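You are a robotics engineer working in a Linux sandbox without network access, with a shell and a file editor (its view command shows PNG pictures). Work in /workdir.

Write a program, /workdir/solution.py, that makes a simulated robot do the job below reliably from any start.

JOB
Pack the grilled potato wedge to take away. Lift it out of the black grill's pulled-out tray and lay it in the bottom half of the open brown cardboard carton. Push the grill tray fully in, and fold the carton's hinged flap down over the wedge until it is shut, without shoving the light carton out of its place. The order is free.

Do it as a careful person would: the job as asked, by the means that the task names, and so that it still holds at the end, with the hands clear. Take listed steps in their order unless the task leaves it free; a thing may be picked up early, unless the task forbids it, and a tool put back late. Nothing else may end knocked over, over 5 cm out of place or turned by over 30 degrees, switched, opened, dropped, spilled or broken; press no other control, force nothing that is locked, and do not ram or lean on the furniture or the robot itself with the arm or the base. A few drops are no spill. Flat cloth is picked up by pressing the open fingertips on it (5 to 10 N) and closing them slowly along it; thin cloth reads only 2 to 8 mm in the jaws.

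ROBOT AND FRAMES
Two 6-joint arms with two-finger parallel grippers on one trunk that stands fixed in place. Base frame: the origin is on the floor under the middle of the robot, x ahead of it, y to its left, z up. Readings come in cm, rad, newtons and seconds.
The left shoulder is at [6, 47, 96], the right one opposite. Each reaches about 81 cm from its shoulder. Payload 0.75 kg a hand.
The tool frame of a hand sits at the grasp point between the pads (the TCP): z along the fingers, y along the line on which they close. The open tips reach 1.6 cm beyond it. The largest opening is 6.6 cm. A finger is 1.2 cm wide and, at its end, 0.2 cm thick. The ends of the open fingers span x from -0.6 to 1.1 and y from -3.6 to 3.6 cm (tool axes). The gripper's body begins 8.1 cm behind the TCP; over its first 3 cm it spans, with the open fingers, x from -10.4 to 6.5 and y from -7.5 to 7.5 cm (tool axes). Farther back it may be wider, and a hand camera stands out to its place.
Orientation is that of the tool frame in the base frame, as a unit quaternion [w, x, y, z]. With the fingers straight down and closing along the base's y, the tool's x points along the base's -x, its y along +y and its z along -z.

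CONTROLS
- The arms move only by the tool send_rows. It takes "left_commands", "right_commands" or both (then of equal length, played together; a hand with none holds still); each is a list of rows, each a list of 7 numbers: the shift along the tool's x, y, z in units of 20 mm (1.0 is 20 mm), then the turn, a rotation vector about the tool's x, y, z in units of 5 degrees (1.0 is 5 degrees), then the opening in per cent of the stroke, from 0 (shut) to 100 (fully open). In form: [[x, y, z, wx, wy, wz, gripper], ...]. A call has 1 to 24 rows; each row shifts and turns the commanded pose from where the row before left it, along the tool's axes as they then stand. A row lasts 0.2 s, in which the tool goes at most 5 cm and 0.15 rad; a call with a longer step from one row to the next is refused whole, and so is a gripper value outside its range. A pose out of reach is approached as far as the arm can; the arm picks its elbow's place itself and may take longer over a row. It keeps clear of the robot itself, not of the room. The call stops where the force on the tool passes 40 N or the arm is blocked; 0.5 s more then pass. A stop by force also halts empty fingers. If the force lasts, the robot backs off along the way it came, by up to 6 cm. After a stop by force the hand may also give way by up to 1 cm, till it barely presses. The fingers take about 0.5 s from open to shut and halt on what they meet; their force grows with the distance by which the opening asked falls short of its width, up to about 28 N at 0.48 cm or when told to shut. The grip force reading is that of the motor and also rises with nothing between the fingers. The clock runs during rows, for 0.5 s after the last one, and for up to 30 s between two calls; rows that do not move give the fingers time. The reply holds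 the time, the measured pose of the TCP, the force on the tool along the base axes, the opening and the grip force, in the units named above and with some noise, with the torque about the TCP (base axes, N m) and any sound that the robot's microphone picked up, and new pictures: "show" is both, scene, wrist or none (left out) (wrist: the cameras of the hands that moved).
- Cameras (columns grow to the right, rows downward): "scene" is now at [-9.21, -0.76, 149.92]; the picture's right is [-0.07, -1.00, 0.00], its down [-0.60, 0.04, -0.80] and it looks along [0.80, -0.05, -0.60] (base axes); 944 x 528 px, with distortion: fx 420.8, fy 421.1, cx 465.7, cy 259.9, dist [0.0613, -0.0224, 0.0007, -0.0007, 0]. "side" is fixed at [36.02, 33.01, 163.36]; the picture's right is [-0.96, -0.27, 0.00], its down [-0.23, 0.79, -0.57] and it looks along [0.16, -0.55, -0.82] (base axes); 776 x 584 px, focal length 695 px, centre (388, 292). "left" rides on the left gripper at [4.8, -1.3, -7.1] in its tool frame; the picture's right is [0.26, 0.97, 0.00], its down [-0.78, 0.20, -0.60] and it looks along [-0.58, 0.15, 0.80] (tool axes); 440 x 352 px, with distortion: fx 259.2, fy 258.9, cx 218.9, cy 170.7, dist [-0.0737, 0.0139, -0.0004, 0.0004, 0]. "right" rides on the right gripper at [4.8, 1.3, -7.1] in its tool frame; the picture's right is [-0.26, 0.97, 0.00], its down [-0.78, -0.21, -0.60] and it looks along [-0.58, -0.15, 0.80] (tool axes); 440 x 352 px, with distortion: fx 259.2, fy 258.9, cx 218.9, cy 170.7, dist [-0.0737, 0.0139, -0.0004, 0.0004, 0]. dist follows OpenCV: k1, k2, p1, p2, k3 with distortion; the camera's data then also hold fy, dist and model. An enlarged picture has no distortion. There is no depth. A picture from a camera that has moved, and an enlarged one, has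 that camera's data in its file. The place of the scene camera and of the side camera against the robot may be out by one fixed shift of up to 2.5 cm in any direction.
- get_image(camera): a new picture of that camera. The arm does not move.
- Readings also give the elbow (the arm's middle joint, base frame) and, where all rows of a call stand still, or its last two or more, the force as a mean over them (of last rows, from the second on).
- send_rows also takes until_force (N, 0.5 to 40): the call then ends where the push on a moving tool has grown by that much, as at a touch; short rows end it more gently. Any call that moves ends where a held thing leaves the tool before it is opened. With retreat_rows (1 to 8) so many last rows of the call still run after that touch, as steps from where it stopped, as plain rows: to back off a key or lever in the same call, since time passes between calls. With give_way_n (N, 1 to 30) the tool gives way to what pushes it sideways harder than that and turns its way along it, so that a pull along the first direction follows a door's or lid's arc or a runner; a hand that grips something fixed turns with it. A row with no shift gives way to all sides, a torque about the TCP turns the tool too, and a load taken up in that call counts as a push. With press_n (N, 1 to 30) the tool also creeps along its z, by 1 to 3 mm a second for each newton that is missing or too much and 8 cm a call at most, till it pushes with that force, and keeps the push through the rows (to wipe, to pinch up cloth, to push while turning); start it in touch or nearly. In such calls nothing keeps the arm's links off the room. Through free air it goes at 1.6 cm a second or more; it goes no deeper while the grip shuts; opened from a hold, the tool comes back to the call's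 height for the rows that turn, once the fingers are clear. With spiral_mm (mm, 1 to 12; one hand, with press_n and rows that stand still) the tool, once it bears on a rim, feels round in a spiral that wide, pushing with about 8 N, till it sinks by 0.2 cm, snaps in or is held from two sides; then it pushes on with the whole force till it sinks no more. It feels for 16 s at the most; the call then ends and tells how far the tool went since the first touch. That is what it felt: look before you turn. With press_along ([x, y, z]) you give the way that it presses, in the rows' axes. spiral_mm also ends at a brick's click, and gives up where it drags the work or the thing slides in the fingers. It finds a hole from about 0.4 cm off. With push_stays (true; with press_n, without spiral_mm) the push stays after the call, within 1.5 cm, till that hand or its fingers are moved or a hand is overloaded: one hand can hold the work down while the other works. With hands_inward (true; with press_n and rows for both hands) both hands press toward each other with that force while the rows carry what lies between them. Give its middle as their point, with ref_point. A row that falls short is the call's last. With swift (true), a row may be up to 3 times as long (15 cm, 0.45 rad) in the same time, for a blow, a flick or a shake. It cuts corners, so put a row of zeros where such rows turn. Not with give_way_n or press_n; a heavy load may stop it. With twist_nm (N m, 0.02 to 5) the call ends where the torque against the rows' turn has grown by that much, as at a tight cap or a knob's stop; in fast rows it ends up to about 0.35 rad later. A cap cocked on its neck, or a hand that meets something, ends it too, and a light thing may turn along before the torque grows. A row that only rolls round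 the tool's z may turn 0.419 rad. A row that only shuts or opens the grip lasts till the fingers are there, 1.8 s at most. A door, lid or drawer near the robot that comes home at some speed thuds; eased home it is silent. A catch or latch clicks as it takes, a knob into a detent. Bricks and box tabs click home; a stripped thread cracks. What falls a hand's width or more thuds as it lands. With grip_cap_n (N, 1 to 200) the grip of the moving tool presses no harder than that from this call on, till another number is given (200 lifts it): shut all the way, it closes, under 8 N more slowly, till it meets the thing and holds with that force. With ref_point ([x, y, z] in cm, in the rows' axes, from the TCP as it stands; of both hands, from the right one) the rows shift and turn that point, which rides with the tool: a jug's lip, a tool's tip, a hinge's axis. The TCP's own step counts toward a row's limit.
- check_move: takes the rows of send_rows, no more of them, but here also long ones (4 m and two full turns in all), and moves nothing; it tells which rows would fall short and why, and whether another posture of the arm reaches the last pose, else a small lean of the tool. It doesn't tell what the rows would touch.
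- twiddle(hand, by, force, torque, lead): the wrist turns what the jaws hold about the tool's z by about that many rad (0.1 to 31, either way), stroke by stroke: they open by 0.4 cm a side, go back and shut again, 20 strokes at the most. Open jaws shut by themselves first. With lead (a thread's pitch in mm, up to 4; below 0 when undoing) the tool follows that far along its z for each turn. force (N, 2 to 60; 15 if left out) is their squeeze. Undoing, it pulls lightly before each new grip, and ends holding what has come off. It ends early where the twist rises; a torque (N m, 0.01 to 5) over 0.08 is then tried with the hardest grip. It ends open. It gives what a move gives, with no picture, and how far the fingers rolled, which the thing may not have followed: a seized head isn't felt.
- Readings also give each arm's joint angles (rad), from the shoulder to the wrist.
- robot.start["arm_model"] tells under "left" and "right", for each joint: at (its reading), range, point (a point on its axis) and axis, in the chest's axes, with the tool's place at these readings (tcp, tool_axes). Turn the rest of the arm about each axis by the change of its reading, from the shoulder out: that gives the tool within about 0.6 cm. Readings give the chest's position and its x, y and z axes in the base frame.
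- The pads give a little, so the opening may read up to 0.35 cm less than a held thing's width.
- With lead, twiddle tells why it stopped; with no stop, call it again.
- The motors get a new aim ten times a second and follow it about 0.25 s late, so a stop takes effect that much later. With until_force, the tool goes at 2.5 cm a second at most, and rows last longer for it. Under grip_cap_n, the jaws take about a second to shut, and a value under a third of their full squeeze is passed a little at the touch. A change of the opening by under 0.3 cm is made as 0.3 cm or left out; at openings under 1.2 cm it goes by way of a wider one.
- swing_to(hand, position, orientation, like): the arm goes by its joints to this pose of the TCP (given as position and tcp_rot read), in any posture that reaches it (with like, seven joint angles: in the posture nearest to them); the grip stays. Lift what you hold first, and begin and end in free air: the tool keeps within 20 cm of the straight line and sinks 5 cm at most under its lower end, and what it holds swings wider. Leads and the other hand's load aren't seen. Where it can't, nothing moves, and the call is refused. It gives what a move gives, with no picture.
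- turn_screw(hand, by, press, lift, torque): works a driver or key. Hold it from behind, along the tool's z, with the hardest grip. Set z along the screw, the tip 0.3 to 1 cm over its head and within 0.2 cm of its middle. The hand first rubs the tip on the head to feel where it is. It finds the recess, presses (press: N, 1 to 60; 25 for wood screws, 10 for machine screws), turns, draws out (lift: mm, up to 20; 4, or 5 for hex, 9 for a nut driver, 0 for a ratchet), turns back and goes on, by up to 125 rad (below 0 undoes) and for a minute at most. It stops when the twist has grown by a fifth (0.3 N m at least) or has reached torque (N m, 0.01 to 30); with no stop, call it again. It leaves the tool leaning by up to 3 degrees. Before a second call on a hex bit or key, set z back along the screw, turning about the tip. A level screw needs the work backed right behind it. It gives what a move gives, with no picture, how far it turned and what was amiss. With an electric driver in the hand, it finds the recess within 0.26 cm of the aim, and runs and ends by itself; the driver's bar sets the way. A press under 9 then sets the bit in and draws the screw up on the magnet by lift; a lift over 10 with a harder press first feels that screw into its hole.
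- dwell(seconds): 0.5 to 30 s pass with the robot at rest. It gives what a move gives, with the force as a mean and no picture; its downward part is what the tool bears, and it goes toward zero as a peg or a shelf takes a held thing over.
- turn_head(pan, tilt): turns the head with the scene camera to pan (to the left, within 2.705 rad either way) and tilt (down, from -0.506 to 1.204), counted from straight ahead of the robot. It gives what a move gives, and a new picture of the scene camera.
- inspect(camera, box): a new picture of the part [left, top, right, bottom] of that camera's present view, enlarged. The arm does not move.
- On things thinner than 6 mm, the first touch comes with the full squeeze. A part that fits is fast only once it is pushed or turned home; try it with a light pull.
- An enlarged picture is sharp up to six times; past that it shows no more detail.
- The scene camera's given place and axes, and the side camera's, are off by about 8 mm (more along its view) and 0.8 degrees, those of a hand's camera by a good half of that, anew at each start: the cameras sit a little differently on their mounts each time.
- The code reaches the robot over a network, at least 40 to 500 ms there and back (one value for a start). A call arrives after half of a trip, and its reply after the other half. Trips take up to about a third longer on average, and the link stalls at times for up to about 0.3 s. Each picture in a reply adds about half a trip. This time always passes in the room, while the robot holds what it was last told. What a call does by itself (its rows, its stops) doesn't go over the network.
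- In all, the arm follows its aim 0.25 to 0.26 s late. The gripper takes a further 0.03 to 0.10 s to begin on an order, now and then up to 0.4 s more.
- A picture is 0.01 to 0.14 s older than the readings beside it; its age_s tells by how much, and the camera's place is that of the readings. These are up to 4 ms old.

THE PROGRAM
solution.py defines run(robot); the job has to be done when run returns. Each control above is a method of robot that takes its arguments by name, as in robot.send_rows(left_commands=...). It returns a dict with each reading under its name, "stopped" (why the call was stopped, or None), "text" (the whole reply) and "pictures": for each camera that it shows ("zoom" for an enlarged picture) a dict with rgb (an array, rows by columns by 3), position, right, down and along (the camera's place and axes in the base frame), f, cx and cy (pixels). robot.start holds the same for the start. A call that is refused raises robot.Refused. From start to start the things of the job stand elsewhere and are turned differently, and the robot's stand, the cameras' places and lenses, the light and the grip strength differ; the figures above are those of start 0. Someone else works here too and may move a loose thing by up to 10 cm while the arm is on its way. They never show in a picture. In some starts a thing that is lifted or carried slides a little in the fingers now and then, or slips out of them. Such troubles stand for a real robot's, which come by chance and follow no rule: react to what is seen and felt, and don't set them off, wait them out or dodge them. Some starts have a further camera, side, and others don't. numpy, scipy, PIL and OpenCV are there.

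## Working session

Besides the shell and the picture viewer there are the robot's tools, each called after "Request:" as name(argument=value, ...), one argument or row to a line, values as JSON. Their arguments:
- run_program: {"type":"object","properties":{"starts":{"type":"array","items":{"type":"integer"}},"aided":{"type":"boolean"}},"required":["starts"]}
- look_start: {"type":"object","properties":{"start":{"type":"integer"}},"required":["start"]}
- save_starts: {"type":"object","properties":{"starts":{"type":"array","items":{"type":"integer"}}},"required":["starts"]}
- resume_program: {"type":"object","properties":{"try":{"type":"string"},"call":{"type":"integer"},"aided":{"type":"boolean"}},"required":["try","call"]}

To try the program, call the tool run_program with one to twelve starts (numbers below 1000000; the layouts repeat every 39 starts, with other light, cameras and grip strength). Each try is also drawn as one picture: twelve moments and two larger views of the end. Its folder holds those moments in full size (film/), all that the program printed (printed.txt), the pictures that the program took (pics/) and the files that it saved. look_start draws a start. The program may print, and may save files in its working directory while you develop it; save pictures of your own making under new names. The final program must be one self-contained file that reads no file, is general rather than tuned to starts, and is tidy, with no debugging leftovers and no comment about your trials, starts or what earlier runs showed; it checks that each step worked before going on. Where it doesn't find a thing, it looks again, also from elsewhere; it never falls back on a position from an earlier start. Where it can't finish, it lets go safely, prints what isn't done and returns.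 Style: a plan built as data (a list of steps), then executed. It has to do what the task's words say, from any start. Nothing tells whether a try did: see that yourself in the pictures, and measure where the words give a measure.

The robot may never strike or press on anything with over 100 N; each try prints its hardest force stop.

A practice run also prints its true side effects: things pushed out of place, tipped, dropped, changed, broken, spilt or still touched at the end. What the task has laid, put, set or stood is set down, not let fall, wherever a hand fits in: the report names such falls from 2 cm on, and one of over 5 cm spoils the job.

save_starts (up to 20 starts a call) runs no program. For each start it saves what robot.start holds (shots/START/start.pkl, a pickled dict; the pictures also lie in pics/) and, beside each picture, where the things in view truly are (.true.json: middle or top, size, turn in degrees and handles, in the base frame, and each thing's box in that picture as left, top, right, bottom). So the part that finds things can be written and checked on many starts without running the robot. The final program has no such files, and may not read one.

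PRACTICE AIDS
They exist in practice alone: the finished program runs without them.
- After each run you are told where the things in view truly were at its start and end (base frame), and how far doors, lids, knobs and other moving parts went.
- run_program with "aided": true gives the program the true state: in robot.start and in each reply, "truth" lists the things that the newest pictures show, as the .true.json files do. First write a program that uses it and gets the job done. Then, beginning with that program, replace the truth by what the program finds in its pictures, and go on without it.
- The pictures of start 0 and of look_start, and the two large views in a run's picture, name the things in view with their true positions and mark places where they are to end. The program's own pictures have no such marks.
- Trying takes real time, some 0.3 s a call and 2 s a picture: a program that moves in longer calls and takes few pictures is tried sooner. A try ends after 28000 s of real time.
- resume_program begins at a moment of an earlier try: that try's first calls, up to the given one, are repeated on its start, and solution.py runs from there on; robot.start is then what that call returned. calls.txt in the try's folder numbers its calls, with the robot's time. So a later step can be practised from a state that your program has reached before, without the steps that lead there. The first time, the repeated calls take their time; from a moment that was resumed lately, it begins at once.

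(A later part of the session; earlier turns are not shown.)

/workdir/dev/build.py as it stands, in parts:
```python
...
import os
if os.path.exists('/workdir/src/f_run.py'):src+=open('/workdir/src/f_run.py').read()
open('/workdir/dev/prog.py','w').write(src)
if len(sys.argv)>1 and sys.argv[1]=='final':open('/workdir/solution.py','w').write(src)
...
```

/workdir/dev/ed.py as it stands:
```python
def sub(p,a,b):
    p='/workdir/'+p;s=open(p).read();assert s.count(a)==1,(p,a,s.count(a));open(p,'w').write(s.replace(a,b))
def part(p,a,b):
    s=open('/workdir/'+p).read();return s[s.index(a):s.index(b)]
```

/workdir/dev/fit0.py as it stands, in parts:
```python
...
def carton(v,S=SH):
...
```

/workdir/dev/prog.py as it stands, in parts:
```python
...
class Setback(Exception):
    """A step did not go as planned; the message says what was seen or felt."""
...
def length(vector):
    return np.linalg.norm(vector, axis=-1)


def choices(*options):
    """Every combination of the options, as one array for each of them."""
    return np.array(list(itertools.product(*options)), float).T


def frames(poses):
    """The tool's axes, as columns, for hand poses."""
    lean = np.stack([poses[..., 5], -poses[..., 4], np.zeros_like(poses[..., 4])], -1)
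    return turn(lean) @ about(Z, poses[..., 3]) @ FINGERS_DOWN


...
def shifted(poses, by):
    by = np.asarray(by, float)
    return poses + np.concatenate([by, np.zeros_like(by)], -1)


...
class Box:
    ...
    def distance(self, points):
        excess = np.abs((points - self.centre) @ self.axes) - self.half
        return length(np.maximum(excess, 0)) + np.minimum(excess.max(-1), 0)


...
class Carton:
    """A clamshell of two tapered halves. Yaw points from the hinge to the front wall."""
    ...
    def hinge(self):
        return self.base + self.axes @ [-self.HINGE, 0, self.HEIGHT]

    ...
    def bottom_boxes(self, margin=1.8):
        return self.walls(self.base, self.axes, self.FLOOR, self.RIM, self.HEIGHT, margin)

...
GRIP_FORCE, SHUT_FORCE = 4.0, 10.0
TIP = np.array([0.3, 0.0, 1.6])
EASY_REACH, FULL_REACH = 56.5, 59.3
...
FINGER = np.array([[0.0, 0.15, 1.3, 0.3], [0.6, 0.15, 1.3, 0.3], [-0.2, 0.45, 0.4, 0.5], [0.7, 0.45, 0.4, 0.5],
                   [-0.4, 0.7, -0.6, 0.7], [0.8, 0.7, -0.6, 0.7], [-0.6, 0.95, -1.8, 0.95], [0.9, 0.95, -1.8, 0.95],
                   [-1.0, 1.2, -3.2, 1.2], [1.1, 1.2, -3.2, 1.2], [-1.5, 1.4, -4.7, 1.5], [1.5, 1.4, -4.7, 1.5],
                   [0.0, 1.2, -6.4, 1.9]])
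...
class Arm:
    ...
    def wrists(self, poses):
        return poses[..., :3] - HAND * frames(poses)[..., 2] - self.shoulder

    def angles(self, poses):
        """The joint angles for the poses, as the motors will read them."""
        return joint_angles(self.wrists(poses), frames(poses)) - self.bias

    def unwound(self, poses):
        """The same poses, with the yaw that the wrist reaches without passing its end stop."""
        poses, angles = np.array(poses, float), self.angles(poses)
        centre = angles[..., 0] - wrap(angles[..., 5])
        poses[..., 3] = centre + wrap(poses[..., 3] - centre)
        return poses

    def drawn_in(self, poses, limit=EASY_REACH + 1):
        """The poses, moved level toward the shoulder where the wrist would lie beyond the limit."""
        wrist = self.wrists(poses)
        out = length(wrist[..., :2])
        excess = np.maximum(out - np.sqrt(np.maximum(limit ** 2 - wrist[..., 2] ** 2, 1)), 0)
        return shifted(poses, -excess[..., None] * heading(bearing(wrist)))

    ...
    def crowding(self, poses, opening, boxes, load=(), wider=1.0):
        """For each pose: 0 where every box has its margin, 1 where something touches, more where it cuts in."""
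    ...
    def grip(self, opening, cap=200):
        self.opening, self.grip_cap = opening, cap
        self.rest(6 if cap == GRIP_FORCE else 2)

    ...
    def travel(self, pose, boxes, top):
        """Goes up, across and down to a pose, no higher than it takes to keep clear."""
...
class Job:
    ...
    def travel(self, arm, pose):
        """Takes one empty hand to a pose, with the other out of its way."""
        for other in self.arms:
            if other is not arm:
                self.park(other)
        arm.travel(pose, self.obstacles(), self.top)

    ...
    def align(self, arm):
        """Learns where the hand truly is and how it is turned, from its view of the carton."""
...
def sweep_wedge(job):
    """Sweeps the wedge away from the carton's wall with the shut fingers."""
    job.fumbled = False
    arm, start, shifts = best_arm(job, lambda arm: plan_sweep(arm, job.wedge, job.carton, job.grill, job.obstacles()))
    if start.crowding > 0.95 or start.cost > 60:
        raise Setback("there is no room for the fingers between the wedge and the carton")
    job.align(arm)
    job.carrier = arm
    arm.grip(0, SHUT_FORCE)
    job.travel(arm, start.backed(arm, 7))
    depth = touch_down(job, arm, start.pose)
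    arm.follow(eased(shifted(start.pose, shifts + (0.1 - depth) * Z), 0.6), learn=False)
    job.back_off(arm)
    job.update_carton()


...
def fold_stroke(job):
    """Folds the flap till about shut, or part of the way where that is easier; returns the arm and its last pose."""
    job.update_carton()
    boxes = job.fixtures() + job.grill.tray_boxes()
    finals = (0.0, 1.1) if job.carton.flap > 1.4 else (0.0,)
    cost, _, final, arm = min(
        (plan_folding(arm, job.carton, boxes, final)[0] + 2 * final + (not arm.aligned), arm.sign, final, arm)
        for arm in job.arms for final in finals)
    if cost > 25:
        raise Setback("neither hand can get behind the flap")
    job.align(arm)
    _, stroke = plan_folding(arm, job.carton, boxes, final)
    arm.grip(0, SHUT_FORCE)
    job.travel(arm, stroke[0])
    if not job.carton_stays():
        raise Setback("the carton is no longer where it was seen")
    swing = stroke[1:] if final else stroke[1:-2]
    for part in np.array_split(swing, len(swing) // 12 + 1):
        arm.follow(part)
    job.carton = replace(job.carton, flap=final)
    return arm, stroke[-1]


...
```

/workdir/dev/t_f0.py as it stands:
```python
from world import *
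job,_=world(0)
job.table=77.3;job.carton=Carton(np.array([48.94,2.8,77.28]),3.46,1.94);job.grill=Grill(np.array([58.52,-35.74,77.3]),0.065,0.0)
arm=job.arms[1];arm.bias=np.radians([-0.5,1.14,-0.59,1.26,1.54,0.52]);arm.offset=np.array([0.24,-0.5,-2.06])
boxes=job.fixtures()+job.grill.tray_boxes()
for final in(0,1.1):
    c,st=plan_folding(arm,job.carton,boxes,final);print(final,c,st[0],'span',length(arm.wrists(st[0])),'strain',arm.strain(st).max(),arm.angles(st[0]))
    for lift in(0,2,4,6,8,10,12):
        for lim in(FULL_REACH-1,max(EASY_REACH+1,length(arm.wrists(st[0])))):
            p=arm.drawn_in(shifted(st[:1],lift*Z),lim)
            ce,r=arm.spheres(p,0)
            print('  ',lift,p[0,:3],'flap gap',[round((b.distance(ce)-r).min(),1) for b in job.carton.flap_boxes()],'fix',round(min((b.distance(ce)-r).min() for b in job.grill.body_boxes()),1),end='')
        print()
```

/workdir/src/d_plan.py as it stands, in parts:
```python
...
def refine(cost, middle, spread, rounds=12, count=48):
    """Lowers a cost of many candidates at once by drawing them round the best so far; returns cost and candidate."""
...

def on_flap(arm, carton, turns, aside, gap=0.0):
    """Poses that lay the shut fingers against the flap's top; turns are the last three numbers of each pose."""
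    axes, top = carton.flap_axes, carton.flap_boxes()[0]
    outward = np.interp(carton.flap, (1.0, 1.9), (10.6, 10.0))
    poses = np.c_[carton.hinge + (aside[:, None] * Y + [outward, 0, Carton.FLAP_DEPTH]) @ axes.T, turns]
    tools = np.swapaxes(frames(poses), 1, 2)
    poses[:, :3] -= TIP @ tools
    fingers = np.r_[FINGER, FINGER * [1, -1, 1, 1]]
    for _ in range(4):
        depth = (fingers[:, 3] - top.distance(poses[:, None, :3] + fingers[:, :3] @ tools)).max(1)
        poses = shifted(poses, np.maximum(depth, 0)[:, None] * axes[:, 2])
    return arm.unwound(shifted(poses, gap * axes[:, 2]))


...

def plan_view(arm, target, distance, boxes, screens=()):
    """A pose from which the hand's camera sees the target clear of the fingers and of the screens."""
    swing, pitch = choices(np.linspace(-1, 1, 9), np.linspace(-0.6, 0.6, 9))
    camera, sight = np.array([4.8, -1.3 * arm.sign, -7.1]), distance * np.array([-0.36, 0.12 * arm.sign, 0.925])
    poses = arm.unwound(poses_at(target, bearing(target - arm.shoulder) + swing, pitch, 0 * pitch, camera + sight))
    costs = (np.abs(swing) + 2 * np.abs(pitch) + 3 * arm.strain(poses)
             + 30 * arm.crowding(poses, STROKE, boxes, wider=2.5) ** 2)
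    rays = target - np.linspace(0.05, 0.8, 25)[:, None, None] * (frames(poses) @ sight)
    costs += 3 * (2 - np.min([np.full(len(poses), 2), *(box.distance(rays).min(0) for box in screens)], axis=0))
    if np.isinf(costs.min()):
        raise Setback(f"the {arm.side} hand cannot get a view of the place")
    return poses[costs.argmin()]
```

```bash
cd /workdir; cp -r src src_v35; cat > /tmp/e.py <<'EOF'
import sys;sys.path.insert(0,'/workdir/dev')
from ed import *
old=part('src/d_plan.py','def on_flap(','def plan_view(')
new='''def on_flap(arm, carton, ways, gap=0.0):
    """Poses that lay the shut fingers against the flap's top.

    A way is the hand's spin, its lean toward the carton and along the hinge, and its place along the hinge.
    """
    axes, top = carton.flap_axes, carton.flap_boxes()[0]
    outward = np.interp(carton.flap, (1.0, 1.9), (10.6, 10.0))
    poses = np.c_[carton.hinge + (ways[:, 3:] * Y + [outward, 0, Carton.FLAP_DEPTH]) @ axes.T,
                  carton.yaw + ways[:, 0], ways[:, 1:3] @ carton.axes[:2, :2].T]
    tools = np.swapaxes(frames(poses), 1, 2)
    poses[:, :3] -= TIP @ tools
    fingers = np.r_[FINGER, FINGER * [1, -1, 1, 1]]
    for _ in range(4):
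        depth = (fingers[:, 3] - top.distance(poses[:, None, :3] + fingers[:, :3] @ tools)).max(1)
        poses = shifted(poses, np.maximum(depth, 0)[:, None] * axes[:, 2])
    return arm.unwound(shifted(poses, gap * axes[:, 2]))


def folding_costs(arm, carton, boxes, final, ways):
    """The cost of each way to come down behind the flap and fold it; poor ways are given up early."""
    _, toward, along, aside = ways.T
    glancing = np.maximum(carton.flap - 1.4 - toward - 0.4 * np.abs(along), 0)
    costs = (20 * glancing ** 2 + toward ** 2 + 1.5 * along ** 2 + 0.2 * np.abs(aside)
             + 5 * np.maximum(np.abs(aside) - 3.5, 0) ** 2)
    stages = ([(carton.flap, 2.5, 0)] + [(flap, 0, 0) for flap in np.linspace(final, carton.flap, 6)]
              + [(carton.flap, 2.5, lift) for lift in (2.5, 5, 8)])
    crowd, strain = np.zeros((2, len(ways)))
    for count, (flap, gap, lift) in enumerate(stages):
        live = np.argsort(costs + strain + crowd)[:400 if count else None]
        costs[np.setdiff1d(np.arange(len(ways)), live)] = np.inf
        stage = replace(carton, flap=flap)
        poses = on_flap(arm, stage, ways[live], gap)
        limit = np.maximum(EASY_REACH + 1, length(arm.wrists(poses)))
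        poses = arm.drawn_in(shifted(poses, lift * Z), limit)
        strain[live] = np.maximum(strain[live], arm.strain(poses) + 0.1 * np.abs(arm.angles(poses)[:, 5]))
        flap_boxes = [replace(box, touch=0 if gap else 2) for box in stage.flap_boxes(1.8 if gap else 1.5)]
        nearness = arm.crowding(poses, 0, boxes + stage.bottom_boxes() + flap_boxes)
        crowd[live] = np.maximum(crowd[live], 12 * nearness ** 2 + 20 * nearness ** 6)
    return costs + strain + crowd


def plan_folding(arm, carton, boxes, final):
    """The cost of this arm's best stroke that folds the flap to the final angle, and its poses from behind the flap."""
    ways = choices(np.arange(12) * np.pi / 6, np.arange(-3, 4) * 0.2, np.arange(-5, 6) * 0.25, (-3.3, 0, 3.3)).T
    costs = folding_costs(arm, carton, boxes, final, ways)
    cost, way = costs.min(), ways[costs.argmin()]
    if 5 < cost < np.inf:
        cost, way = refine(lambda ways: folding_costs(arm, carton, boxes, final, ways), way,
                           np.array([0.3, 0.12, 0.15, 1.0]), rounds=8)
    flaps = np.linspace(carton.flap, final, int(abs(carton.flap - final) / 0.06) + 2)
    arc = [(carton.flap, gap) for gap in (2.5, 1.8, 1.2, 0.6)] + [(flap, 0) for flap in flaps]
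    return cost, np.concatenate([on_flap(arm, replace(carton, flap=flap), way[None], gap) for flap, gap in arc])


'''
sub('src/d_plan.py',old,new)
EOF
python3 /tmp/e.py; python3 dev/build.py; cd dev; time python3 t_f0.py; time python3 t_f1.py
```

```text
0 35.590551532700324 [63.78 13.74 88.74 -0.44  0.43 -0.51] span 55.66186473271336 strain 1.3857462307156443 [-0.43  0.96  0.82 -0.41  0.73  0.2 ]
   0 [63.78 13.74 88.74] flap gap [np.float64(0.8), np.float64(3.6), np.float64(0.3), np.float64(10.7), np.float64(9.4), np.float64(0.7)] fix 0.3   0 [63.78 13.74 88.74] flap gap [np.float64(0.8), np.float64(3.6), np.float64(0.3), np.float64(10.7), np.float64(9.4), np.float64(0.7)] fix 0.3
   2 [63.78 13.74 90.74] flap gap [np.float64(1.0), np.float64(5.1), np.float64(0.7), np.float64(10.6), np.float64(10.9), np.float64(0.6)] fix 0.6   2 [63.78 13.74 90.74] flap gap [np.float64(1.0), np.float64(5.1), np.float64(0.7), np.float64(10.6), np.float64(10.9), np.float64(0.6)] fix 0.6
   4 [63.78 13.74 92.74] flap gap [np.float64(2.0), np.float64(5.1), np.float64(1.9), np.float64(10.6), np.float64(12.5), np.float64(1.6)] fix 0.6   4 [63.78 13.74 92.74] flap gap [np.float64(2.0), np.float64(5.1), np.float64(1.9), np.float64(10.6), np.float64(12.5), np.float64(1.6)] fix 0.6
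   6 [63.78 13.74 94.74] flap gap [np.float64(3.4), np.float64(5.3), np.float64(3.3), np.float64(10.8), np.float64(14.3), np.float64(2.9)] fix 0.9   6 [63.78 13.74 94.74] flap gap [np.float64(3.4), np.float64(5.3), np.float64(3.3), np.float64(10.8), np.float64(14.3), np.float64(2.9)] fix 0.9
   8 [63.78 13.74 96.74] flap gap [np.float64(4.9), np.float64(5.8), np.float64(4.8), np.float64(11.4), np.float64(16.0), np.float64(4.4)] fix 1.4   8 [63.59 13.82 96.74] flap gap [np.float64(4.8), np.float64(5.8), np.float64(4.7), np.float64(11.5), np.float64(16.0), np.float64(4.3)] fix 1.5
   10 [63.72 13.77 98.74] flap gap [np.float64(6.6), np.float64(6.7), np.float64(6.4), np.float64(12.2), np.float64(17.8), np.float64(6.1)] fix 1.6   10 [62.95 14.13 98.74] flap gap [np.float64(6.4), np.float64(6.6), np.float64(6.1), np.float64(12.6), np.float64(17.6), np.float64(5.8)] fix 2.3
   12 [ 63.01  14.1  100.74] flap gap [np.float64(8.3), np.float64(7.7), np.float64(7.8), np.float64(13.6), np.float64(19.5), np.float64(7.7)] fix 2.5   12 [ 62.22  14.47 100.74] flap gap [np.float64(8.2), np.float64(7.7), np.float64(7.4), np.float64(14.0), np.float64(19.3), np.float64(7.5)] fix 3.3
1.1 7.001154569750562 [63.98 13.28 87.79  0.48  0.57 -1.2 ] span 51.92234523954888 strain 1.4004192417045345 [-0.3   1.04  1.09 -1.8   0.79  0.51]
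   0 [63.98 13.28 87.79] flap gap [np.float64(2.0), np.float64(6.8), np.float64(1.7), np.float64(9.9), np.float64(7.9), np.float64(1.9)] fix 1.3   0 [63.98 13.28 87.79] flap gap [np.float64(2.0), np.float64(6.8), np.float64(1.7), np.float64(9.9), np.float64(7.9), np.float64(1.9)] fix 1.3
   2 [63.98 13.28 89.79] flap gap [np.float64(1.5), np.float64(6.0), np.float64(1.3), np.float64(9.7), np.float64(9.2), np.float64(1.3)] fix 1.3   2 [63.98 13.28 89.79] flap gap [np.float64(1.5), np.float64(6.0), np.float64(1.3), np.float64(9.7), np.float64(9.2), np.float64(1.3)] fix 1.3
   4 [63.98 13.28 91.79] flap gap [np.float64(1.6), np.float64(5.4), np.float64(1.3), np.float64(9.5), np.float64(10.3), np.float64(1.4)] fix 1.3   4 [63.98 13.28 91.79] flap gap [np.float64(1.6), np.float64(5.4), np.float64(1.3), np.float64(9.5), np.float64(10.3), np.float64(1.4)] fix 1.3
   6 [63.98 13.28 93.79] flap gap [np.float64(2.4), np.float64(5.1), np.float64(2.1), np.float64(9.7), np.float64(11.6), np.float64(1.9)] fix 1.3   6 [63.98 13.28 93.79] flap gap [np.float64(2.4), np.float64(5.1), np.float64(2.1), np.float64(9.7), np.float64(11.6), np.float64(1.9)] fix 1.3
   8 [63.98 13.28 95.79] flap gap [np.float64(4.0), np.float64(5.3), np.float64(3.7), np.float64(10.2), np.float64(13.1), np.float64(3.4)] fix 1.3   8 [63.98 13.28 95.79] flap gap [np.float64(4.0), np.float64(5.3), np.float64(3.7), np.float64(10.2), np.float64(13.1), np.float64(3.4)] fix 1.3
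   10 [63.98 13.28 97.79] flap gap [np.float64(5.7), np.float64(6.0), np.float64(5.3), np.float64(11.1), np.float64(14.6), np.float64(5.2)] fix 1.5   10 [63.98 13.28 97.79] flap gap [np.float64(5.7), np.float64(6.0), np.float64(5.3), np.float64(11.1), np.float64(14.6), np.float64(5.2)] fix 1.5
   12 [63.98 13.28 99.79] flap gap [np.float64(7.6), np.float64(7.1), np.float64(6.8), np.float64(12.2), np.float64(16.3), np.float64(6.9)] fix 1.6   12 [63.98 13.28 99.79] flap gap [np.float64(7.6), np.float64(7.1), np.float64(6.8), np.float64(12.2), np.float64(16.3), np.float64(6.9)] fix 1.6
1001 c(50,4) g59 yaw -178 l fin0.0 cost128.3 flap  0.2 fix  0.9 table  6.8 lean0.9 t5
1003 c(48,4) g59 yaw  178 r fin1.1 cost 26.9 flap  0.5 fix  0.4 table  9.6 lean1.1 t6
1005 c(48,4) g59 yaw -170 l fin1.1 cost 23.9 flap  0.5 fix  0.7 table  2.3 lean1.4 t5
   0 c(49,4) g59 yaw -162 l fin1.1 cost  9.1 flap  1.2 fix  1.4 table  5.4 lean1.3 t5
1007 c(48,2) g59 yaw -160 l fin1.1 cost  7.5 flap  1.4 fix  1.6 table  7.4 lean1.1 t5
1004 c(49,4) g59 yaw -158 l fin1.1 cost  7.0 flap  1.5 fix  1.7 table  6.6 lean1.2 t5
  61 c(34,4) g49 yaw -173 l fin0.0 cost  6.2 flap  1.2 fix  1.0 table  7.0 lean0.3 t6
1006 c(51,2) g59 yaw -149 l fin0.0 cost  5.8 flap  1.9 fix  1.7 table  5.2 lean1.0 t4
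  15 c(44,5) g59 yaw -171 l fin0.0 cost  5.8 flap  1.1 fix  1.4 table  4.9 lean1.1 t4
  59 c(40,-7) g54 yaw -178 r fin0.0 cost  5.5 flap  1.1 fix  0.8 table  7.0 lean0.8 t6
  73 c(41,-5) g54 yaw  175 r fin0.0 cost  4.4 flap  1.1 fix  0.9 table  7.0 lean0.9 t6
  12 c(30,4) g44 yaw  173 r fin0.0 cost  3.0 flap  1.9 fix  1.1 table  7.0 lean0.9 t5
1002 c(49,2) g59 yaw -143 l fin0.0 cost  2.9 flap  1.8 fix  2.1 table  7.0 lean0.8 t4
1000 c(49,3) g59 yaw -138 l fin0.0 cost  2.6 flap  2.1 fix  2.3 table  7.0 lean0.5 t4
  68 c(35,3) g49 yaw  161 r fin0.0 cost  2.4 flap  1.9 fix  1.1 table  7.0 lean0.6 t5
  72 c(43,-5) g59 yaw -139 l fin0.0 cost  2.2 flap  2.1 fix  1.5 table  7.0 lean0.8 t3
  32 c(49,-3) g59 yaw  -64 l fin0.0 cost  1.9 flap  2.1 fix  7.3 table  7.0 lean0.8 t3
  39 c(48,-7) g59 yaw  -70 r fin0.0 cost  1.9 flap  1.7 fix  8.5 table  5.7 lean1.0 t3
  13 c(32,-11) g44 yaw -131 l fin0.0 cost  1.7 flap  2.2 fix  1.6 table  7.0 lean0.6 t5
  17 c(48,-4) g54 yaw  -94 l fin0.0 cost  1.7 flap  2.1 fix  5.0 table  7.0 lean0.6 t4
  14 c(37,-2) g49 yaw  152 r fin0.0 cost  1.6 flap  1.6 fix  1.2 table  7.0 lean0.8 t5
  99 c(49,-0) g59 yaw  -77 l fin0.0 cost  1.5 flap  2.1 fix  6.8 table  7.0 lean0.7 t5
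  29 c(48,-1) g59 yaw  -85 l fin0.0 cost  1.5 flap  2.1 fix  7.0 table  7.0 lean0.7 t4
  58 c(34,-1) g49 yaw  153 r fin0.0 cost  1.5 flap  2.2 fix  1.1 table  7.0 lean0.6 t5
  50 c(44,-3) g54 yaw  -84 l fin0.0 cost  1.4 flap  2.1 fix  4.5 table  7.0 lean0.6 t5
  97 c(33,6) g44 yaw -115 l fin0.0 cost  1.3 flap  2.2 fix  2.1 table  7.0 lean0.5 t4
  82 c(42,6) g54 yaw  -99 l fin0.0 cost  1.3 flap  2.2 fix  8.1 table  7.0 lean0.5 t4
   8 c(36,-3) g49 yaw  -96 l fin0.0 cost  1.3 flap  2.1 fix  9.2 table  7.0 lean0.5 t5
  44 c(35,5) g49 yaw -121 l fin0.0 cost  1.3 flap  2.2 fix  2.3 table  7.0 lean0.5 t4
  98 c(34,-4) g49 yaw  -79 l fin0.0 cost  1.3 flap  2.2 fix 11.6 table  7.0 lean0.5 t4
flap<0.7: 0 of 100; t 3.7321662130179227
real	0m3.791s
user	0m3.623s
sys	0m0.180s

real	3m28.940s
user	6m43.786s
sys	0m1.038s
```

```bash
cd /workdir; cat > /tmp/e.py <<'EOF'
import sys;sys.path.insert(0,'/workdir/dev')
from ed import *
old=part('src/f_run.py','    finals = (0.0, 1.1) if','    arm.grip(0, SHUT_FORCE)\n    job.travel(arm, stroke[0])')
new='''    finals = (0.0, 1.1) if job.carton.flap > 1.4 else (0.0,)
    options = [(*plan_folding(arm, job.carton, boxes, final), final, arm) for arm in job.arms for final in finals]
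    cost, stroke, final, arm = min(options, key=lambda option: option[0] + 2 * option[2] + (not option[3].aligned))
    if not arm.aligned:
        job.align(arm)
        return fold_stroke(job)
    if cost > 25:
        raise Setback("neither hand can get behind the flap")
'''
sub('src/f_run.py',old,new)
EOF
python3 /tmp/e.py; cat dev/x1.py; cat dev/spy.py | head -80; python3 dev/build.py x1.py; awk 'length>120' dev/prog.py
```

```text
import sys;sys.path.insert(0,'/workdir/dev')
from spy import *
NEG=False
def run(robot):
    def wrap(f):
        def g(job):
            log('==',f.__name__);r=f(job)
            if f.__name__=='survey' and NEG:prog.floor_mark(job.look_from_above(job.carrier,job.carton.base,24),job.carton)
            log('   ',f.__name__,r,'carton',short(job.carton),'grill',short(job.grill));return r
        return g
    for k,s in enumerate(prog.PLAN):
        prog.PLAN[k]=dataclasses.replace(s,act=wrap(s.act),check=wrap(s.check))
        if s is prog.SEARCH:prog.SEARCH=prog.PLAN[k]
    wf=prog.floor_mark
    def wof(p,c):
        pickle.dump((p,c,TRUTH.get('potato wedge'),TRUTH.get('floor')),open(f'floor_{CALLS[0]:03d}.pkl','wb'));return wf(p,c)
    prog.floor_mark=wof
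    ff=prog.fit_carton
    def fc(p,c,start,spread,pivot):
        r=ff(p,c,start,spread,pivot)
        if list(spread[:3])==[1,1,0.1]:
            log('> stays',round(r.overlap,2),round(r.matched,2),round(r.carton.differs(c),2))
            if r.overlap<0.86 or r.carton.differs(c)>0.7:pickle.dump((p,c),open(f'stay_{CALLS[0]:03d}.pkl','wb'))
        return r
    prog.fit_carton=fc
    prog.print=lambda *a:(log('PRINT',*a),print(*[str(x)[:110].replace('the ','') for x in a]))
    try:prog.run(Spy(robot))
    except Exception:log(traceback.format_exc());print('failed',traceback.format_exc()[-400:])
"""dev harness: wraps robot and prog functions to log to log.txt / log.pkl"""
import sys,pickle,time,traceback,functools,dataclasses
sys.path.insert(0,'/workdir/dev')
import numpy as np, prog
np.set_printoptions(precision=2,suppress=True,linewidth=220)
LOG=open('log.txt','w');TRUTH={};CALLS=[0]
def log(*a):print(*a,file=LOG,flush=True)
class Spy:
    def __init__(s,robot):
        s._r=robot;s.start=robot.start;s.Refused=robot.Refused;s.last={};s.note('start',robot.start,{})
    def note(s,name,r,kw):
        extra=[l for l in r['text'].split('\n') if not l.startswith(('left_','right_','chest','head','clock','right joints','left joints')) and l.strip()] if name=='send_rows' else []
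        for t in r.get('truth',[]) or []:TRUTH['floor' if 'top' in t else t['name']]=t
        st=[]
        for n,k in(('potato wedge','centre'),('floor','top'),('floor','yaw'),('burger box lid','now'),('grill tray','now')):
            if n in TRUTH and s.last.get((n,k))!=TRUTH[n][k]:s.last[n,k]=TRUTH[n][k];st.append(f'{n[-5:]}.{k}={TRUTH[n][k]}')
        h='left' if 'left_commands' in kw else 'right'
        if name=='send_rows':log(f'  #{CALLS[0]} {r["clock"]} {h[0]} n{len(kw[h+"_commands"])}',np.array(r[h+'_position']),'F',np.array(r[h+'_ft_force']).round(),'w',r[h+'_width'],r[h+'_grip_force'],r['stopped'] or '',extra or '',*st)
        else:log(f'  #{CALLS[0]} {name}',*st)
    def __getattr__(s,name):
        f=getattr(s._r,name)
        def g(**kw):
            r=f(**kw);CALLS[0]+=1;s.note(name,r,kw);return r
        return g
def short(v):
    if dataclasses.is_dataclass(v):return type(v).__name__+'('+', '.join(short(getattr(v,f.name)) for f in dataclasses.fields(v))+')'
    if isinstance(v,(tuple,list)):return '('+', '.join(short(x) for x in v)+')'
    if isinstance(v,(float,np.floating)):return f'{v:.2f}' if abs(v)>.2 else f'{v:.3f}'
    return str(v)
def trace(owner,*names):
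    for name in names:
        def mk(f,name):
            @functools.wraps(f)
            def g(*a,**k):
                t=time.process_time()
                try:r=f(*a,**k)
                except Exception as e:log('!',name,repr(e));raise
                log('>',name,short(r),f'[{time.process_time()-t:.1f}s]');return r
            return g
        if hasattr(owner,name):setattr(owner,name,mk(getattr(owner,name),name))
trace(prog,'finger_offset','search_carton','sight_carton','locate_grill','tray_travel','plan_grasp','plan_view','approach','plan_catch','plan_sweep','plan_slide','plan_push')
trace(prog,'floor_mark');trace(prog.Job,'carton_stays','wedge_in','seen_again');trace(prog,'plan_rake');trace(prog.Arm,'feel')
_pf=prog.plan_folding
def pf(arm,c,b,f):
    r=_pf(arm,c,b,f);log('> plan_folding',arm.side,f,round(r[0],2),r[1][0],r[1][-1]);return r
prog.plan_folding=pf
_pc=prog.plan_carry
def pc(arm,end,*a):
    r=_pc(arm,end,*a);log('> plan_carry',len(r),r[0],r[len(r)//2],r[-1],'end',end,'offset',arm.offset);return r
prog.plan_carry=pc

_cal=prog.Arm.calibrate
def cal(a,p,f):
    _cal(a,p,f);log('> calibrate',a.side,np.degrees(a.bias),a.offset)
prog.Arm.calibrate=cal
```

Request:
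run_program(
  starts=[0,15,12,117,156,93],
  aided=true,
)

```text
start 0: the program ran to its end; ended at 290 s after 176 calls; force stops 0; side effects: none; picture: runs/050_start0/film.png
truly, at the start (base frame, cm): potato wedge middle [56.2, -23.2, 82.7], turned 135.0 degrees; burger box top [49.1, 3.9, 80.2], turned -72.0 degrees; grill tray middle [50.2, -35.2, 82.2], slid to 17.0 (shut 0.0, open 19.0); burger box lid middle [59.8, 7.5, 89.0], turned to 110.2 degrees (shut 0.0, open 165.0); burger box middle [49.1, 3.9, 81.8], turned -72.0 degrees; white cheese piece middle [48.0, 20.0, 81.5], turned -90.0 degrees
truly, at the end (base frame, cm): potato wedge middle [49.7, 3.6, 81.1], turned -165.0 degrees; burger box top [49.2, 3.6, 80.2], turned -72.0 degrees; grill tray middle [67.2, -34.0, 82.2], slid to 0.0 (shut 0.0, open 19.0); burger box lid middle [49.2, 3.6, 86.2], turned to -0.0 degrees (shut 0.0, open 165.0); glass plate middle [53.0, 77.0, 96.7], turned -90.0 degrees; white cheese piece middle [48.0, 20.0, 81.5], turned -90.0 degrees
truly, parts that move: grill tray slides from 0 (shut) to 190 (open) mm: 170 at the start, -0 to 170 on the way, 0 at the end; burger box lid turns from 0 (shut) to 165 (open) degrees: 110.2 at the start, -0 to 110.9 on the way, -0 at the end; waffle iron lid turns from 0 (shut) to 84 (open) degrees: -0 at the start, -0 to -0 on the way, -0 at the end; olive tongs arm turns from 0 (shut) to 7 (open) degrees: -0 at the start, -0 to -0 on the way, -0 at the end
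Done: wedge is in carton, tray is in and flap is shut.

start 15: the program ran to its end; ended at 200 s after 138 calls; force stops 0; side effects: none; picture: runs/050_start15/film.png
truly, at the start (base frame, cm): potato wedge middle [54.8, -31.2, 82.7], turned -165.0 degrees; burger box top [43.5, 4.6, 80.2], turned -81.0 degrees; grill tray middle [50.2, -35.2, 82.2], slid to 17.0 (shut 0.0, open 19.0); burger box lid middle [54.6, 6.4, 89.0], turned to 110.2 degrees (shut 0.0, open 165.0); burger box middle [43.5, 4.6, 81.8], turned -81.0 degrees; white cheese piece middle [48.0, 20.0, 81.5], turned -90.0 degrees; party grill middle [71.5, -34.0, 84.6], turned -86.0 degrees
truly, at the end (base frame, cm): potato wedge middle [43.8, 5.0, 81.1], turned -179.0 degrees; burger box top [43.6, 4.4, 80.2], turned -82.0 degrees; grill tray middle [67.2, -34.1, 82.2], slid to 0.0 (shut 0.0, open 19.0); burger box lid middle [43.5, 4.4, 86.2], turned to -0.0 degrees (shut 0.0, open 165.0); mince toast middle [53.0, 77.0, 97.8], turned -20.0 degrees; glass plate middle [53.0, 77.0, 96.7], turned -90.0 degrees; white cheese piece middle [48.0, 20.0, 81.5], turned -90.0 degrees
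truly, parts that move: grill tray slides from 0 (shut) to 190 (open) mm: 170 at the start, -0 to 170 on the way, 0 at the end; burger box lid turns from 0 (shut) to 165 (open) degrees: 110.2 at the start, -0 to 110.6 on the way, -0 at the end; waffle iron lid turns from 0 (shut) to 84 (open) degrees: -0 at the start, -0 to -0 on the way, -0 at the end; olive tongs arm turns from 0 (shut) to 7 (open) degrees: -0 at the start, -0 to -0 on the way, -0 at the end
Done: wedge is in carton, tray is in and flap is shut.

start 12: the program ran to its end; ended at 196 s after 125 calls; force stops 0; side effects: none; picture: runs/050_start12/film.png
truly, at the start (base frame, cm): potato wedge middle [40.0, -30.5, 82.7], turned 57.0 degrees; burger box top [30.4, 3.8, 80.2], turned -97.0 degrees; grill tray middle [35.2, -35.2, 82.2], slid to 17.0 (shut 0.0, open 19.0); burger box lid middle [41.6, 2.4, 89.0], turned to 110.2 degrees (shut 0.0, open 165.0); burger box middle [30.4, 3.8, 81.8], turned -97.0 degrees; white cheese piece middle [33.0, 20.0, 81.5], turned -90.0 degrees; party grill middle [56.5, -34.0, 84.6], turned -86.0 degrees; pail lid middle [60.8, 13.4, 95.9], turned -90.0 degrees; waffle iron lid middle [58.2, -3.5, 86.5], turned to -0.0 degrees (shut 0.0, open 84.0); olive tongs arm middle [59.7, 18.5, 88.8], turned to -0.0 degrees (shut 0.0, open 7.0); waffle iron middle [57.8, -3.5, 83.0], turned -90.0 degrees; olive tongs middle [61.6, 20.4, 90.7], turned -85.0 degrees; olives pail middle [61.0, 16.8, 87.5], turned -28.0 degrees
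truly, at the end (base frame, cm): potato wedge middle [30.6, 3.5, 81.1], turned 88.0 degrees; grill tray middle [52.2, -34.0, 82.2], slid to 0.0 (shut 0.0, open 19.0); burger box lid middle [30.3, 3.7, 86.2], turned to -0.0 degrees (shut 0.0, open 165.0); mince toast middle [38.0, 77.0, 97.8], turned -20.0 degrees; glass plate middle [38.0, 77.0, 96.7], turned -90.0 degrees; baking tray middle [48.5, 77.5, 96.2], turned 0.0 degrees; white cheese piece middle [33.0, 20.0, 81.5], turned -90.0 degrees; party grill middle [56.5, -34.0, 84.6], turned -86.0 degrees; olive tongs middle [61.6, 20.4, 90.7], turned -85.0 degrees; tongs middle [57.1, 77.9, 97.5], turned -20.0 degrees; olive tongs arm middle [59.7, 18.5, 88.8], turned to -0.0 degrees (shut 0.0, open 7.0); food box middle [57.8, 78.5, 98.9], turned 0.0 degrees; pail lid middle [60.8, 13.4, 95.9], turned -90.0 degrees
truly, parts that move: grill tray slides from 0 (shut) to 190 (open) mm: 170 at the start, -0 to 170 on the way, 0 at the end; burger box lid turns from 0 (shut) to 165 (open) degrees: 110.2 at the start, -0 to 110.8 on the way, -0 at the end; waffle iron lid turns from 0 (shut) to 84 (open) degrees: -0 at the start, -0 to -0 on the way, -0 at the end; olive tongs arm turns from 0 (shut) to 7 (open) degrees: -0 at the start, -0 to -0 on the way, -0 at the end
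Done: wedge is in carton, tray is in and flap is shut.

start 117: the program ran to its end; ended at 245 s after 181 calls; force stops 0; side effects: none; picture: runs/050_start117/film.png
truly, at the start (base frame, cm): potato wedge middle [56.2, -23.2, 82.7], turned 135.0 degrees; burger box top [49.1, 3.9, 80.2], turned -72.0 degrees; grill tray middle [50.2, -35.2, 82.2], slid to 17.0 (shut 0.0, open 19.0); burger box lid middle [59.8, 7.5, 89.0], turned to 110.2 degrees (shut 0.0, open 165.0); burger box middle [49.1, 3.9, 81.8], turned -72.0 degrees; white cheese piece middle [48.0, 20.0, 81.5], turned -90.0 degrees
truly, at the end (base frame, cm): potato wedge middle [49.2, 3.2, 81.1], turned -166.0 degrees; burger box top [49.3, 3.2, 80.2], turned -72.0 degrees; grill tray middle [67.2, -34.0, 82.2], slid to 0.0 (shut 0.0, open 19.0); burger box lid middle [49.2, 3.2, 86.2], turned to -0.0 degrees (shut 0.0, open 165.0); mince toast middle [53.0, 77.0, 97.8], turned -20.0 degrees; glass plate middle [53.0, 77.0, 96.7], turned -90.0 degrees; white cheese piece middle [48.0, 20.0, 81.5], turned -90.0 degrees
truly, parts that move: grill tray slides from 0 (shut) to 190 (open) mm: 170 at the start, -0 to 190 on the way, 0 at the end; burger box lid turns from 0 (shut) to 165 (open) degrees: 110.2 at the start, -0 to 111.3 on the way, -0 at the end; waffle iron lid turns from 0 (shut) to 84 (open) degrees: -0 at the start, -0 to -0 on the way, -0 at the end; olive tongs arm turns from 0 (shut) to 7 (open) degrees: -0 at the start, -0 to -0 on the way, -0 at the end
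Done: wedge is in carton, tray is in and flap is shut.

start 156: the program ran to its end; ended at 255 s after 180 calls; force stops 0; side effects: none; picture: runs/050_start156/film.png
truly, at the start (base frame, cm): potato wedge middle [56.2, -23.2, 82.7], turned 135.0 degrees; burger box top [49.1, 3.9, 80.2], turned -72.0 degrees; grill tray middle [50.2, -35.2, 82.2], slid to 17.0 (shut 0.0, open 19.0); burger box lid middle [59.8, 7.5, 89.0], turned to 110.2 degrees (shut 0.0, open 165.0); burger box middle [49.1, 3.9, 81.8], turned -72.0 degrees; white cheese piece middle [48.0, 20.0, 81.5], turned -90.0 degrees; party grill middle [71.5, -34.0, 84.6], turned -86.0 degrees
truly, at the end (base frame, cm): potato wedge middle [48.9, 3.7, 81.1], turned -166.0 degrees; burger box top [49.0, 3.8, 80.2], turned -72.0 degrees; grill tray middle [67.2, -34.0, 82.2], slid to 0.0 (shut 0.0, open 19.0); burger box lid middle [48.9, 3.8, 86.2], turned to -0.0 degrees (shut 0.0, open 165.0); mince toast middle [53.0, 77.0, 97.8], turned -20.0 degrees; glass plate middle [53.0, 77.0, 96.7], turned -90.0 degrees; pizza pan middle [21.0, 79.5, 96.3], turned -50.0 degrees; white cheese piece middle [48.0, 20.0, 81.5], turned -90.0 degrees
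truly, parts that move: grill tray slides from 0 (shut) to 190 (open) mm: 170 at the start, -0 to 170.6 on the way, 0 at the end; burger box lid turns from 0 (shut) to 165 (open) degrees: 110.2 at the start, -0 to 110.7 on the way, -0 at the end; waffle iron lid turns from 0 (shut) to 84 (open) degrees: -0 at the start, -0 to -0 on the way, -0 at the end; olive tongs arm turns from 0 (shut) to 7 (open) degrees: -0 at the start, -0 to -0 on the way, -0 at the end
Done: wedge is in carton, tray is in and flap is shut.

start 93: the program ran to its end; ended at 416 s after 361 calls; force stops 0; side effects: none; picture: runs/050_start93/film.png
truly, at the start (base frame, cm): potato wedge middle [54.8, -31.2, 82.7], turned -165.0 degrees; burger box top [43.5, 4.6, 80.2], turned -81.0 degrees; grill tray middle [50.2, -35.2, 82.2], slid to 17.0 (shut 0.0, open 19.0); burger box lid middle [54.6, 6.4, 89.0], turned to 110.2 degrees (shut 0.0, open 165.0); burger box middle [43.5, 4.6, 81.8], turned -81.0 degrees; white cheese piece middle [48.0, 20.0, 81.5], turned -90.0 degrees
truly, at the end (base frame, cm): potato wedge middle [52.0, -1.2, 80.6], turned -130.0 degrees; burger box top [43.5, 4.8, 80.2], turned -81.0 degrees; grill tray middle [67.2, -34.1, 82.2], slid to 0.0 (shut 0.0, open 19.0); burger box lid middle [54.7, 6.5, 89.0], turned to 110.4 degrees (shut 0.0, open 165.0); mince toast middle [53.0, 77.0, 97.8], turned -20.0 degrees; glass plate middle [53.0, 77.0, 96.7], turned -90.0 degrees; white cheese piece middle [48.0, 20.0, 81.5], turned -90.0 degrees
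truly, parts that move: grill tray slides from 0 (shut) to 190 (open) mm: 170 at the start, -0 to 170 on the way, 0 at the end; burger box lid turns from 0 (shut) to 165 (open) degrees: 110.2 at the start, 110.2 to 110.4 on the way, 110.4 at the end; waffle iron lid turns from 0 (shut) to 84 (open) degrees: -0 at the start, -0 to -0 on the way, -0 at the end; olive tongs arm turns from 0 (shut) to 7 (open) degrees: -0 at the start, -0 to -0 on the way, -0 at the end
lay wedge in carton: right arm was stopped: stopped in row 16 (right hand): held thing left th
find wedge and make room round it: wedge is no longer where it was seen
find wedge and make room round it: its check failed
find wedge and make room round it: wedge lies otherwise than it first seemed
find wedge and make room round it: there is no room for fingers between wedge and carton
find wedge and make room round it: wedge lies otherwise than it first seemed
find wedge and make room round it: there is no room for fingers between wedge and carton
find wedge and make room round it: wedge lies otherwise than it first seemed
find wedge and make room round it: there is no room for fingers between wedge and carton
find wedge and make room round it: wedge lies otherwise than it first seemed
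find wedge and make room round it: there is no room for fingers between wedge and carton
find wedge and make room round it: wedge lies otherwise than it first seemed
find wedge and make room round it: there is no room for fingers between wedge and carton
find wedge and make room round it: wedge lies otherwise than it first seemed
find wedge and make room round it: there is no room for fingers between wedge and carton
Not done: find wedge and make room round it; fold flap shut; lay wedge in carton; lift wed
```

```bash
cd /workdir; grep -n "tray.now" runs/050_start117/log.txt | cut -c1-260 | head -20; echo; grep -n -v "^  #" runs/050_start93/log.txt | cut -c1-240 | sed -n 1,90p
```

```text
1:  #0 start wedge.centre=[56.2, -23.2, 82.7] floor.top=[49.1, 3.9, 80.2] floor.yaw=-72.0 x lid.now=110.2  tray.now=17.0
75:  #42 50.8 r n1 [ 55.19 -24.39  83.26] F [6. 5. 8.] w 2.71 0.1    tray.now=16.97
76:  #43 51.6 r n1 [ 55.28 -24.47  83.26] F [3. 3. 7.] w 2.69 0.2    tray.now=16.93
78:  #44 54.1 r n6 [ 55.31 -24.66  83.15] F [3. 4. 6.] w 1.47 3.8   wedge.centre=[56.2, -23.5, 82.7]  tray.now=16.86
80:  #45 57.2 r n12 [ 48.78 -24.91  83.31] F [13. 10. -2.] w 1.47 3.8   wedge.centre=[49.6, -23.6, 82.7]  tray.now=19.0
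121:  #73 91.7 r n1 [ 49.51 -25.32  83.77] F [ 6.  5. 10.] w 2.65 0.2   wedge.centre=[49.6, -23.6, 82.7]  tray.now=18.95
122:  #74 92.5 r n1 [ 49.51 -25.32  83.78] F [-4. -3.  8.] w 2.65 0.1    tray.now=18.94
123:  #75 93.4 r n1 [ 49.55 -25.55  83.8 ] F [-9. -5.  7.] w 2.67 0.1    tray.now=18.92
125:  #76 96.0 r n6 [ 49.65 -25.64  83.66] F [-6. -4.  4.] w 1.47 4.6   wedge.centre=[49.6, -23.7, 82.8]  tray.now=18.88
178:  #110 147.4 r n23 [ 52.86 -35.55  82.5 ] F [-18.  -4.   2.] w 0.0 0.3    tray.now=2.88
179:  #111 148.2 r n1 [ 53.01 -35.55  82.5 ] F [-18.  -4.   2.] w 0.0 0.1    tray.now=2.71
180:  #112 149.1 r n1 [ 53.21 -35.52  82.52] F [-18.  -4.   2.] w 0.0 1.1    tray.now=2.55
181:  #113 149.8 r n1 [ 53.34 -35.52  82.48] F [-17.  -3.   2.] w 0.0 0.0    tray.now=2.38
182:  #114 150.6 r n1 [ 53.57 -35.48  82.49] F [-18.  -4.   2.] w 0.0 0.1    tray.now=2.17
183:  #115 151.4 r n1 [ 53.64 -35.49  82.53] F [-19.  -4.   1.] w 0.0 0.0    tray.now=2.09
184:  #116 152.3 r n1 [ 53.97 -35.46  82.5 ] F [-18.  -3.   3.] w 0.0 0.1    tray.now=1.77
185:  #117 153.1 r n1 [ 54.21 -35.45  82.51] F [-18.  -3.   2.] w 0.0 0.0    tray.now=1.54
186:  #118 153.9 r n1 [ 54.38 -35.44  82.51] F [-19.  -4.   2.] w 0.0 0.1    tray.now=1.36
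187:  #119 154.7 r n1 [ 54.58 -35.4   82.53] F [-19.  -4.   2.] w 0.0 0.9    tray.now=1.16
188:  #120 155.5 r n1 [ 54.79 -35.41  82.5 ] F [-20.  -4.   2.] w 0.0 0.3    tray.now=0.95

2:== clear_view
6:> finger_offset ([ 0.13  0.21 -0.24], 0.95) [0.1s]
10:> finger_offset ([-0.55 -0.25  0.9 ], 0.79) [0.1s]
11:    clear_view None carton None grill None
12:== hands_clear
13:    hands_clear True carton None grill None
14:== survey
17:> search_carton CartonFit(Carton([40.61  4.11 80.6 ], 3.30, 1.93), [ 0. -0. -0.], 0.95, 0.97) [1.1s]
19:> locate_grill (Grill([ 55.84 -35.7   80.6 ], 0.068, 0.000), 0.72) [0.4s]
21:> locate_grill (Grill([ 55.82 -35.68  80.6 ], 0.068, 0.000), 0.85) [0.1s]
22:> tray_travel (17.50, 0.20) [0.0s]
24:> plan_view [ 36.12  -4.09 105.21   0.91   0.18   0.24] [0.0s]
31:> stays 0.97 0.74 0.11
32:> carton_stays True [0.2s]
34:> sight_carton CartonFit(Carton([43.63  5.38 80.2 ], 3.30, 1.92), [0.   0.02 0.03], 0.85, 0.96) [0.4s]
35:> calibrate right [ 0.04 -0.22  0.06  1.57  0.87 -1.61] [-2.29 -1.3   0.22]
36:    survey None carton Carton([40.62  4.09 80.5 ], 3.30, 1.92) grill Grill([ 55.82 -35.68  80.6 ], 0.068, 17.50)
37:== surveyed
38:    surveyed True carton Carton([40.62  4.09 80.5 ], 3.30, 1.92) grill Grill([ 55.82 -35.68  80.6 ], 0.068, 17.50)
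39:== make_room
41:> stays 0.97 0.87 0.21
42:> carton_stays True [0.2s]
46:> wedge_in None [0.0s]
47:> wedge_in Wedge([ 51.26 -31.56  82.6 ], -2.93, 6.85) [0.0s]
48:> wedge_in Wedge([ 51.28 -31.55  82.6 ], -2.93, 6.91) [0.0s]
49:> plan_grasp (Move([ 51.72 -31.82  84.67   0.21   0.25   0.27], [-0.29 -0.06  0.96], 0.081, 1.33), Hold(0.30, 0.21, 0.000)) [0.1s]
50:> plan_grasp (Move([ 51.72 -31.82  84.67   0.21   0.25   0.27], [-0.29 -0.06  0.96], 0.081, 1.33), Hold(0.30, 0.21, 0.000)) [0.1s]
51:    make_room None carton Carton([40.61  4.09 80.51], 3.30, 1.94) grill Grill([ 55.82 -35.68  80.6 ], 0.068, 17.50)
52:== has_room
53:> plan_grasp (Move([ 51.72 -31.82  84.67   0.21   0.25   0.27], [-0.29 -0.06  0.96], 0.081, 1.33), Hold(0.30, 0.21, 0.000)) [0.1s]
54:    has_room True carton Carton([40.61  4.09 80.51], 3.30, 1.94) grill Grill([ 55.82 -35.68  80.6 ], 0.068, 17.50)
55:== pick_up_wedge
56:> plan_grasp (Move([ 51.46 -31.89  84.7    0.21   0.4    0.3 ], [-0.43 -0.09  0.9 ], 0.000, 1.91), Hold(0.45, 0.21, 0.000)) [0.1s]
62:> seen_again Wedge([ 51.77 -32.    82.6 ], -2.91, 6.75) [0.0s]
68:> seen_again Wedge([ 51.61 -32.01  82.6 ], -2.92, 6.67) [0.0s]
72:> seen_again Wedge([ 51.43 -32.06  82.6 ], -2.93, 6.54) [0.0s]
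73:> approach Move([ 51.62 -32.39  84.7    0.21   0.4    0.3 ], [-0.43 -0.09  0.9 ], 0.000, 1.91) [0.2s]
85:> feel 0.089 [0.0s]
88:    pick_up_wedge None carton Carton([40.61  4.09 80.51], 3.30, 1.94) grill Grill([ 55.82 -35.68  80.6 ], 0.068, 17.50)
89:== wedge_held
91:    wedge_held True carton Carton([40.61  4.09 80.51], 3.30, 1.94) grill Grill([ 55.82 -35.68  80.6 ], 0.068, 17.50)
92:== lay_wedge
94:> stays 0.97 0.95 0.13
95:> carton_stays True [0.2s]
96:> plan_carry 24 [ 50.48 -32.42  87.26   0.21   0.39   0.31] [ 45.44 -13.75  87.3    0.2    0.31   0.11] [40.7   3.86 87.25  0.    0.45  0.21] end [40.7   3.86 82.8   0.    0.45  0.21] offset [-2.29 -1.3   0.31]
99:PRINT lay the wedge in the carton: the right arm was stopped: stopped in row 16 (right hand): the held thing left the tool; the commanded pose is now the measured one
101:== make_room
103:> stays 0.95 0.42 0.16
104:> carton_stays True [0.2s]
108:> wedge_in None [0.0s]
109:> wedge_in None [0.0s]
110:> wedge_in None [0.0s]
112:> stays 0.95 0.44 0.02
113:> carton_stays True [0.2s]
114:> plan_view [34.7  -1.52 93.76  0.96  0.17  0.25] [0.0s]
120:> floor_mark 0.007 [0.1s]
121:> plan_view [32.43 -3.7  97.64  0.96  0.17  0.25] [0.0s]
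125:> floor_mark 0.006 [0.1s]
126:> plan_view [ 45.01 -31.82 103.25   0.33   0.     0.  ] [0.0s]
130:> wedge_in None [0.0s]
132:> wedge_in None [0.0s]
133:> plan_view [ 40.44 -35.69 103.25   0.27   0.     0.  ] [0.0s]
137:> wedge_in None [0.0s]
139:> wedge_in None [0.0s]
140:> plan_view [ 39.24 -16.35 103.25   0.68   0.     0.  ] [0.0s]
146:> wedge_in Wedge([45.99 -2.42 80.6 ], -2.67, 4.94) [0.0s]
147:> plan_grasp (Move([47.11 -2.43 82.73  0.27  0.22  0.33], [-0.21 -0.32  0.92], 1.20, 22.86), Hold(0.30, 0.26, 0.70)) [0.1s]
148:> plan_grasp (Move([46.53 -2.29 82.41 -3.07  0.58  0.3 ], [-0.54 -0.28  0.79], inf, inf), Hold(-0.60, -0.26, -1.30)) [0.0s]
149:> plan_push ([ 32.23 -37.29  83.52   0.07   0.15   0.01], [ 49.85 -36.09  83.51   0.07   0.3    0.02]) [0.1s]
178:> feel 3.17 [0.1s]
187:> wedge_in None [0.0s]
188:> wedge_in None [0.0s]
189:> wedge_in None [0.0s]
191:> stays 0.96 0.9 0.11
192:> carton_stays True [0.3s]
193:> plan_view [34.63 -1.54 93.83  0.96  0.17  0.25] [0.0s]
200:> floor_mark 0.006 [0.1s]
201:> plan_view [32.37 -3.72 97.72  0.96  0.17  0.25] [0.0s]
204:> floor_mark 0.005 [0.1s]
205:> plan_view [ 38.35 -11.75  98.55   1.08   0.14   0.26] [0.0s]
208:> wedge_in Wedge([44.21 -2.68 80.6 ], -2.93, 7.85) [0.0s]
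209:> plan_grasp (Move([44.   -3.15 82.54  3.36 -0.06  0.25], [ 0.05 -0.25  0.97], 1.27, 21.97), Hold(0.000, -0.26, 0.000)) [0.1s]
210:> plan_grasp (Move([43.03 -3.2  82.69 -0.19  0.79  0.12], [-0.71 -0.1   0.7 ], 1.28, 32.21), Hold(0.75, 0.26, -0.70)) [0.0s]
211:> plan_catch (Move([41.97 -4.24 82.8   2.56 -0.36  0.66], [ 0.32 -0.6   0.73], 0.89, 16.93), Hold(0.66, -0.35, 2.25)) [0.7s]
212:> plan_catch (Move([43.06 -2.37 82.63 -2.93  0.07 -0.34], [-0.07  0.34  0.94], 1.08, 17.26), Hold(0.000, 0.35, 0.75)) [0.4s]
217:! seen_again Setback('the wedge is no longer where it was seen')
218:! approach Setback('the wedge is no longer where it was seen')
219:PRINT find the wedge and make room round it: the wedge is no longer where it was seen
221:== make_room
223:> stays 0.96 0.9 0.02
```

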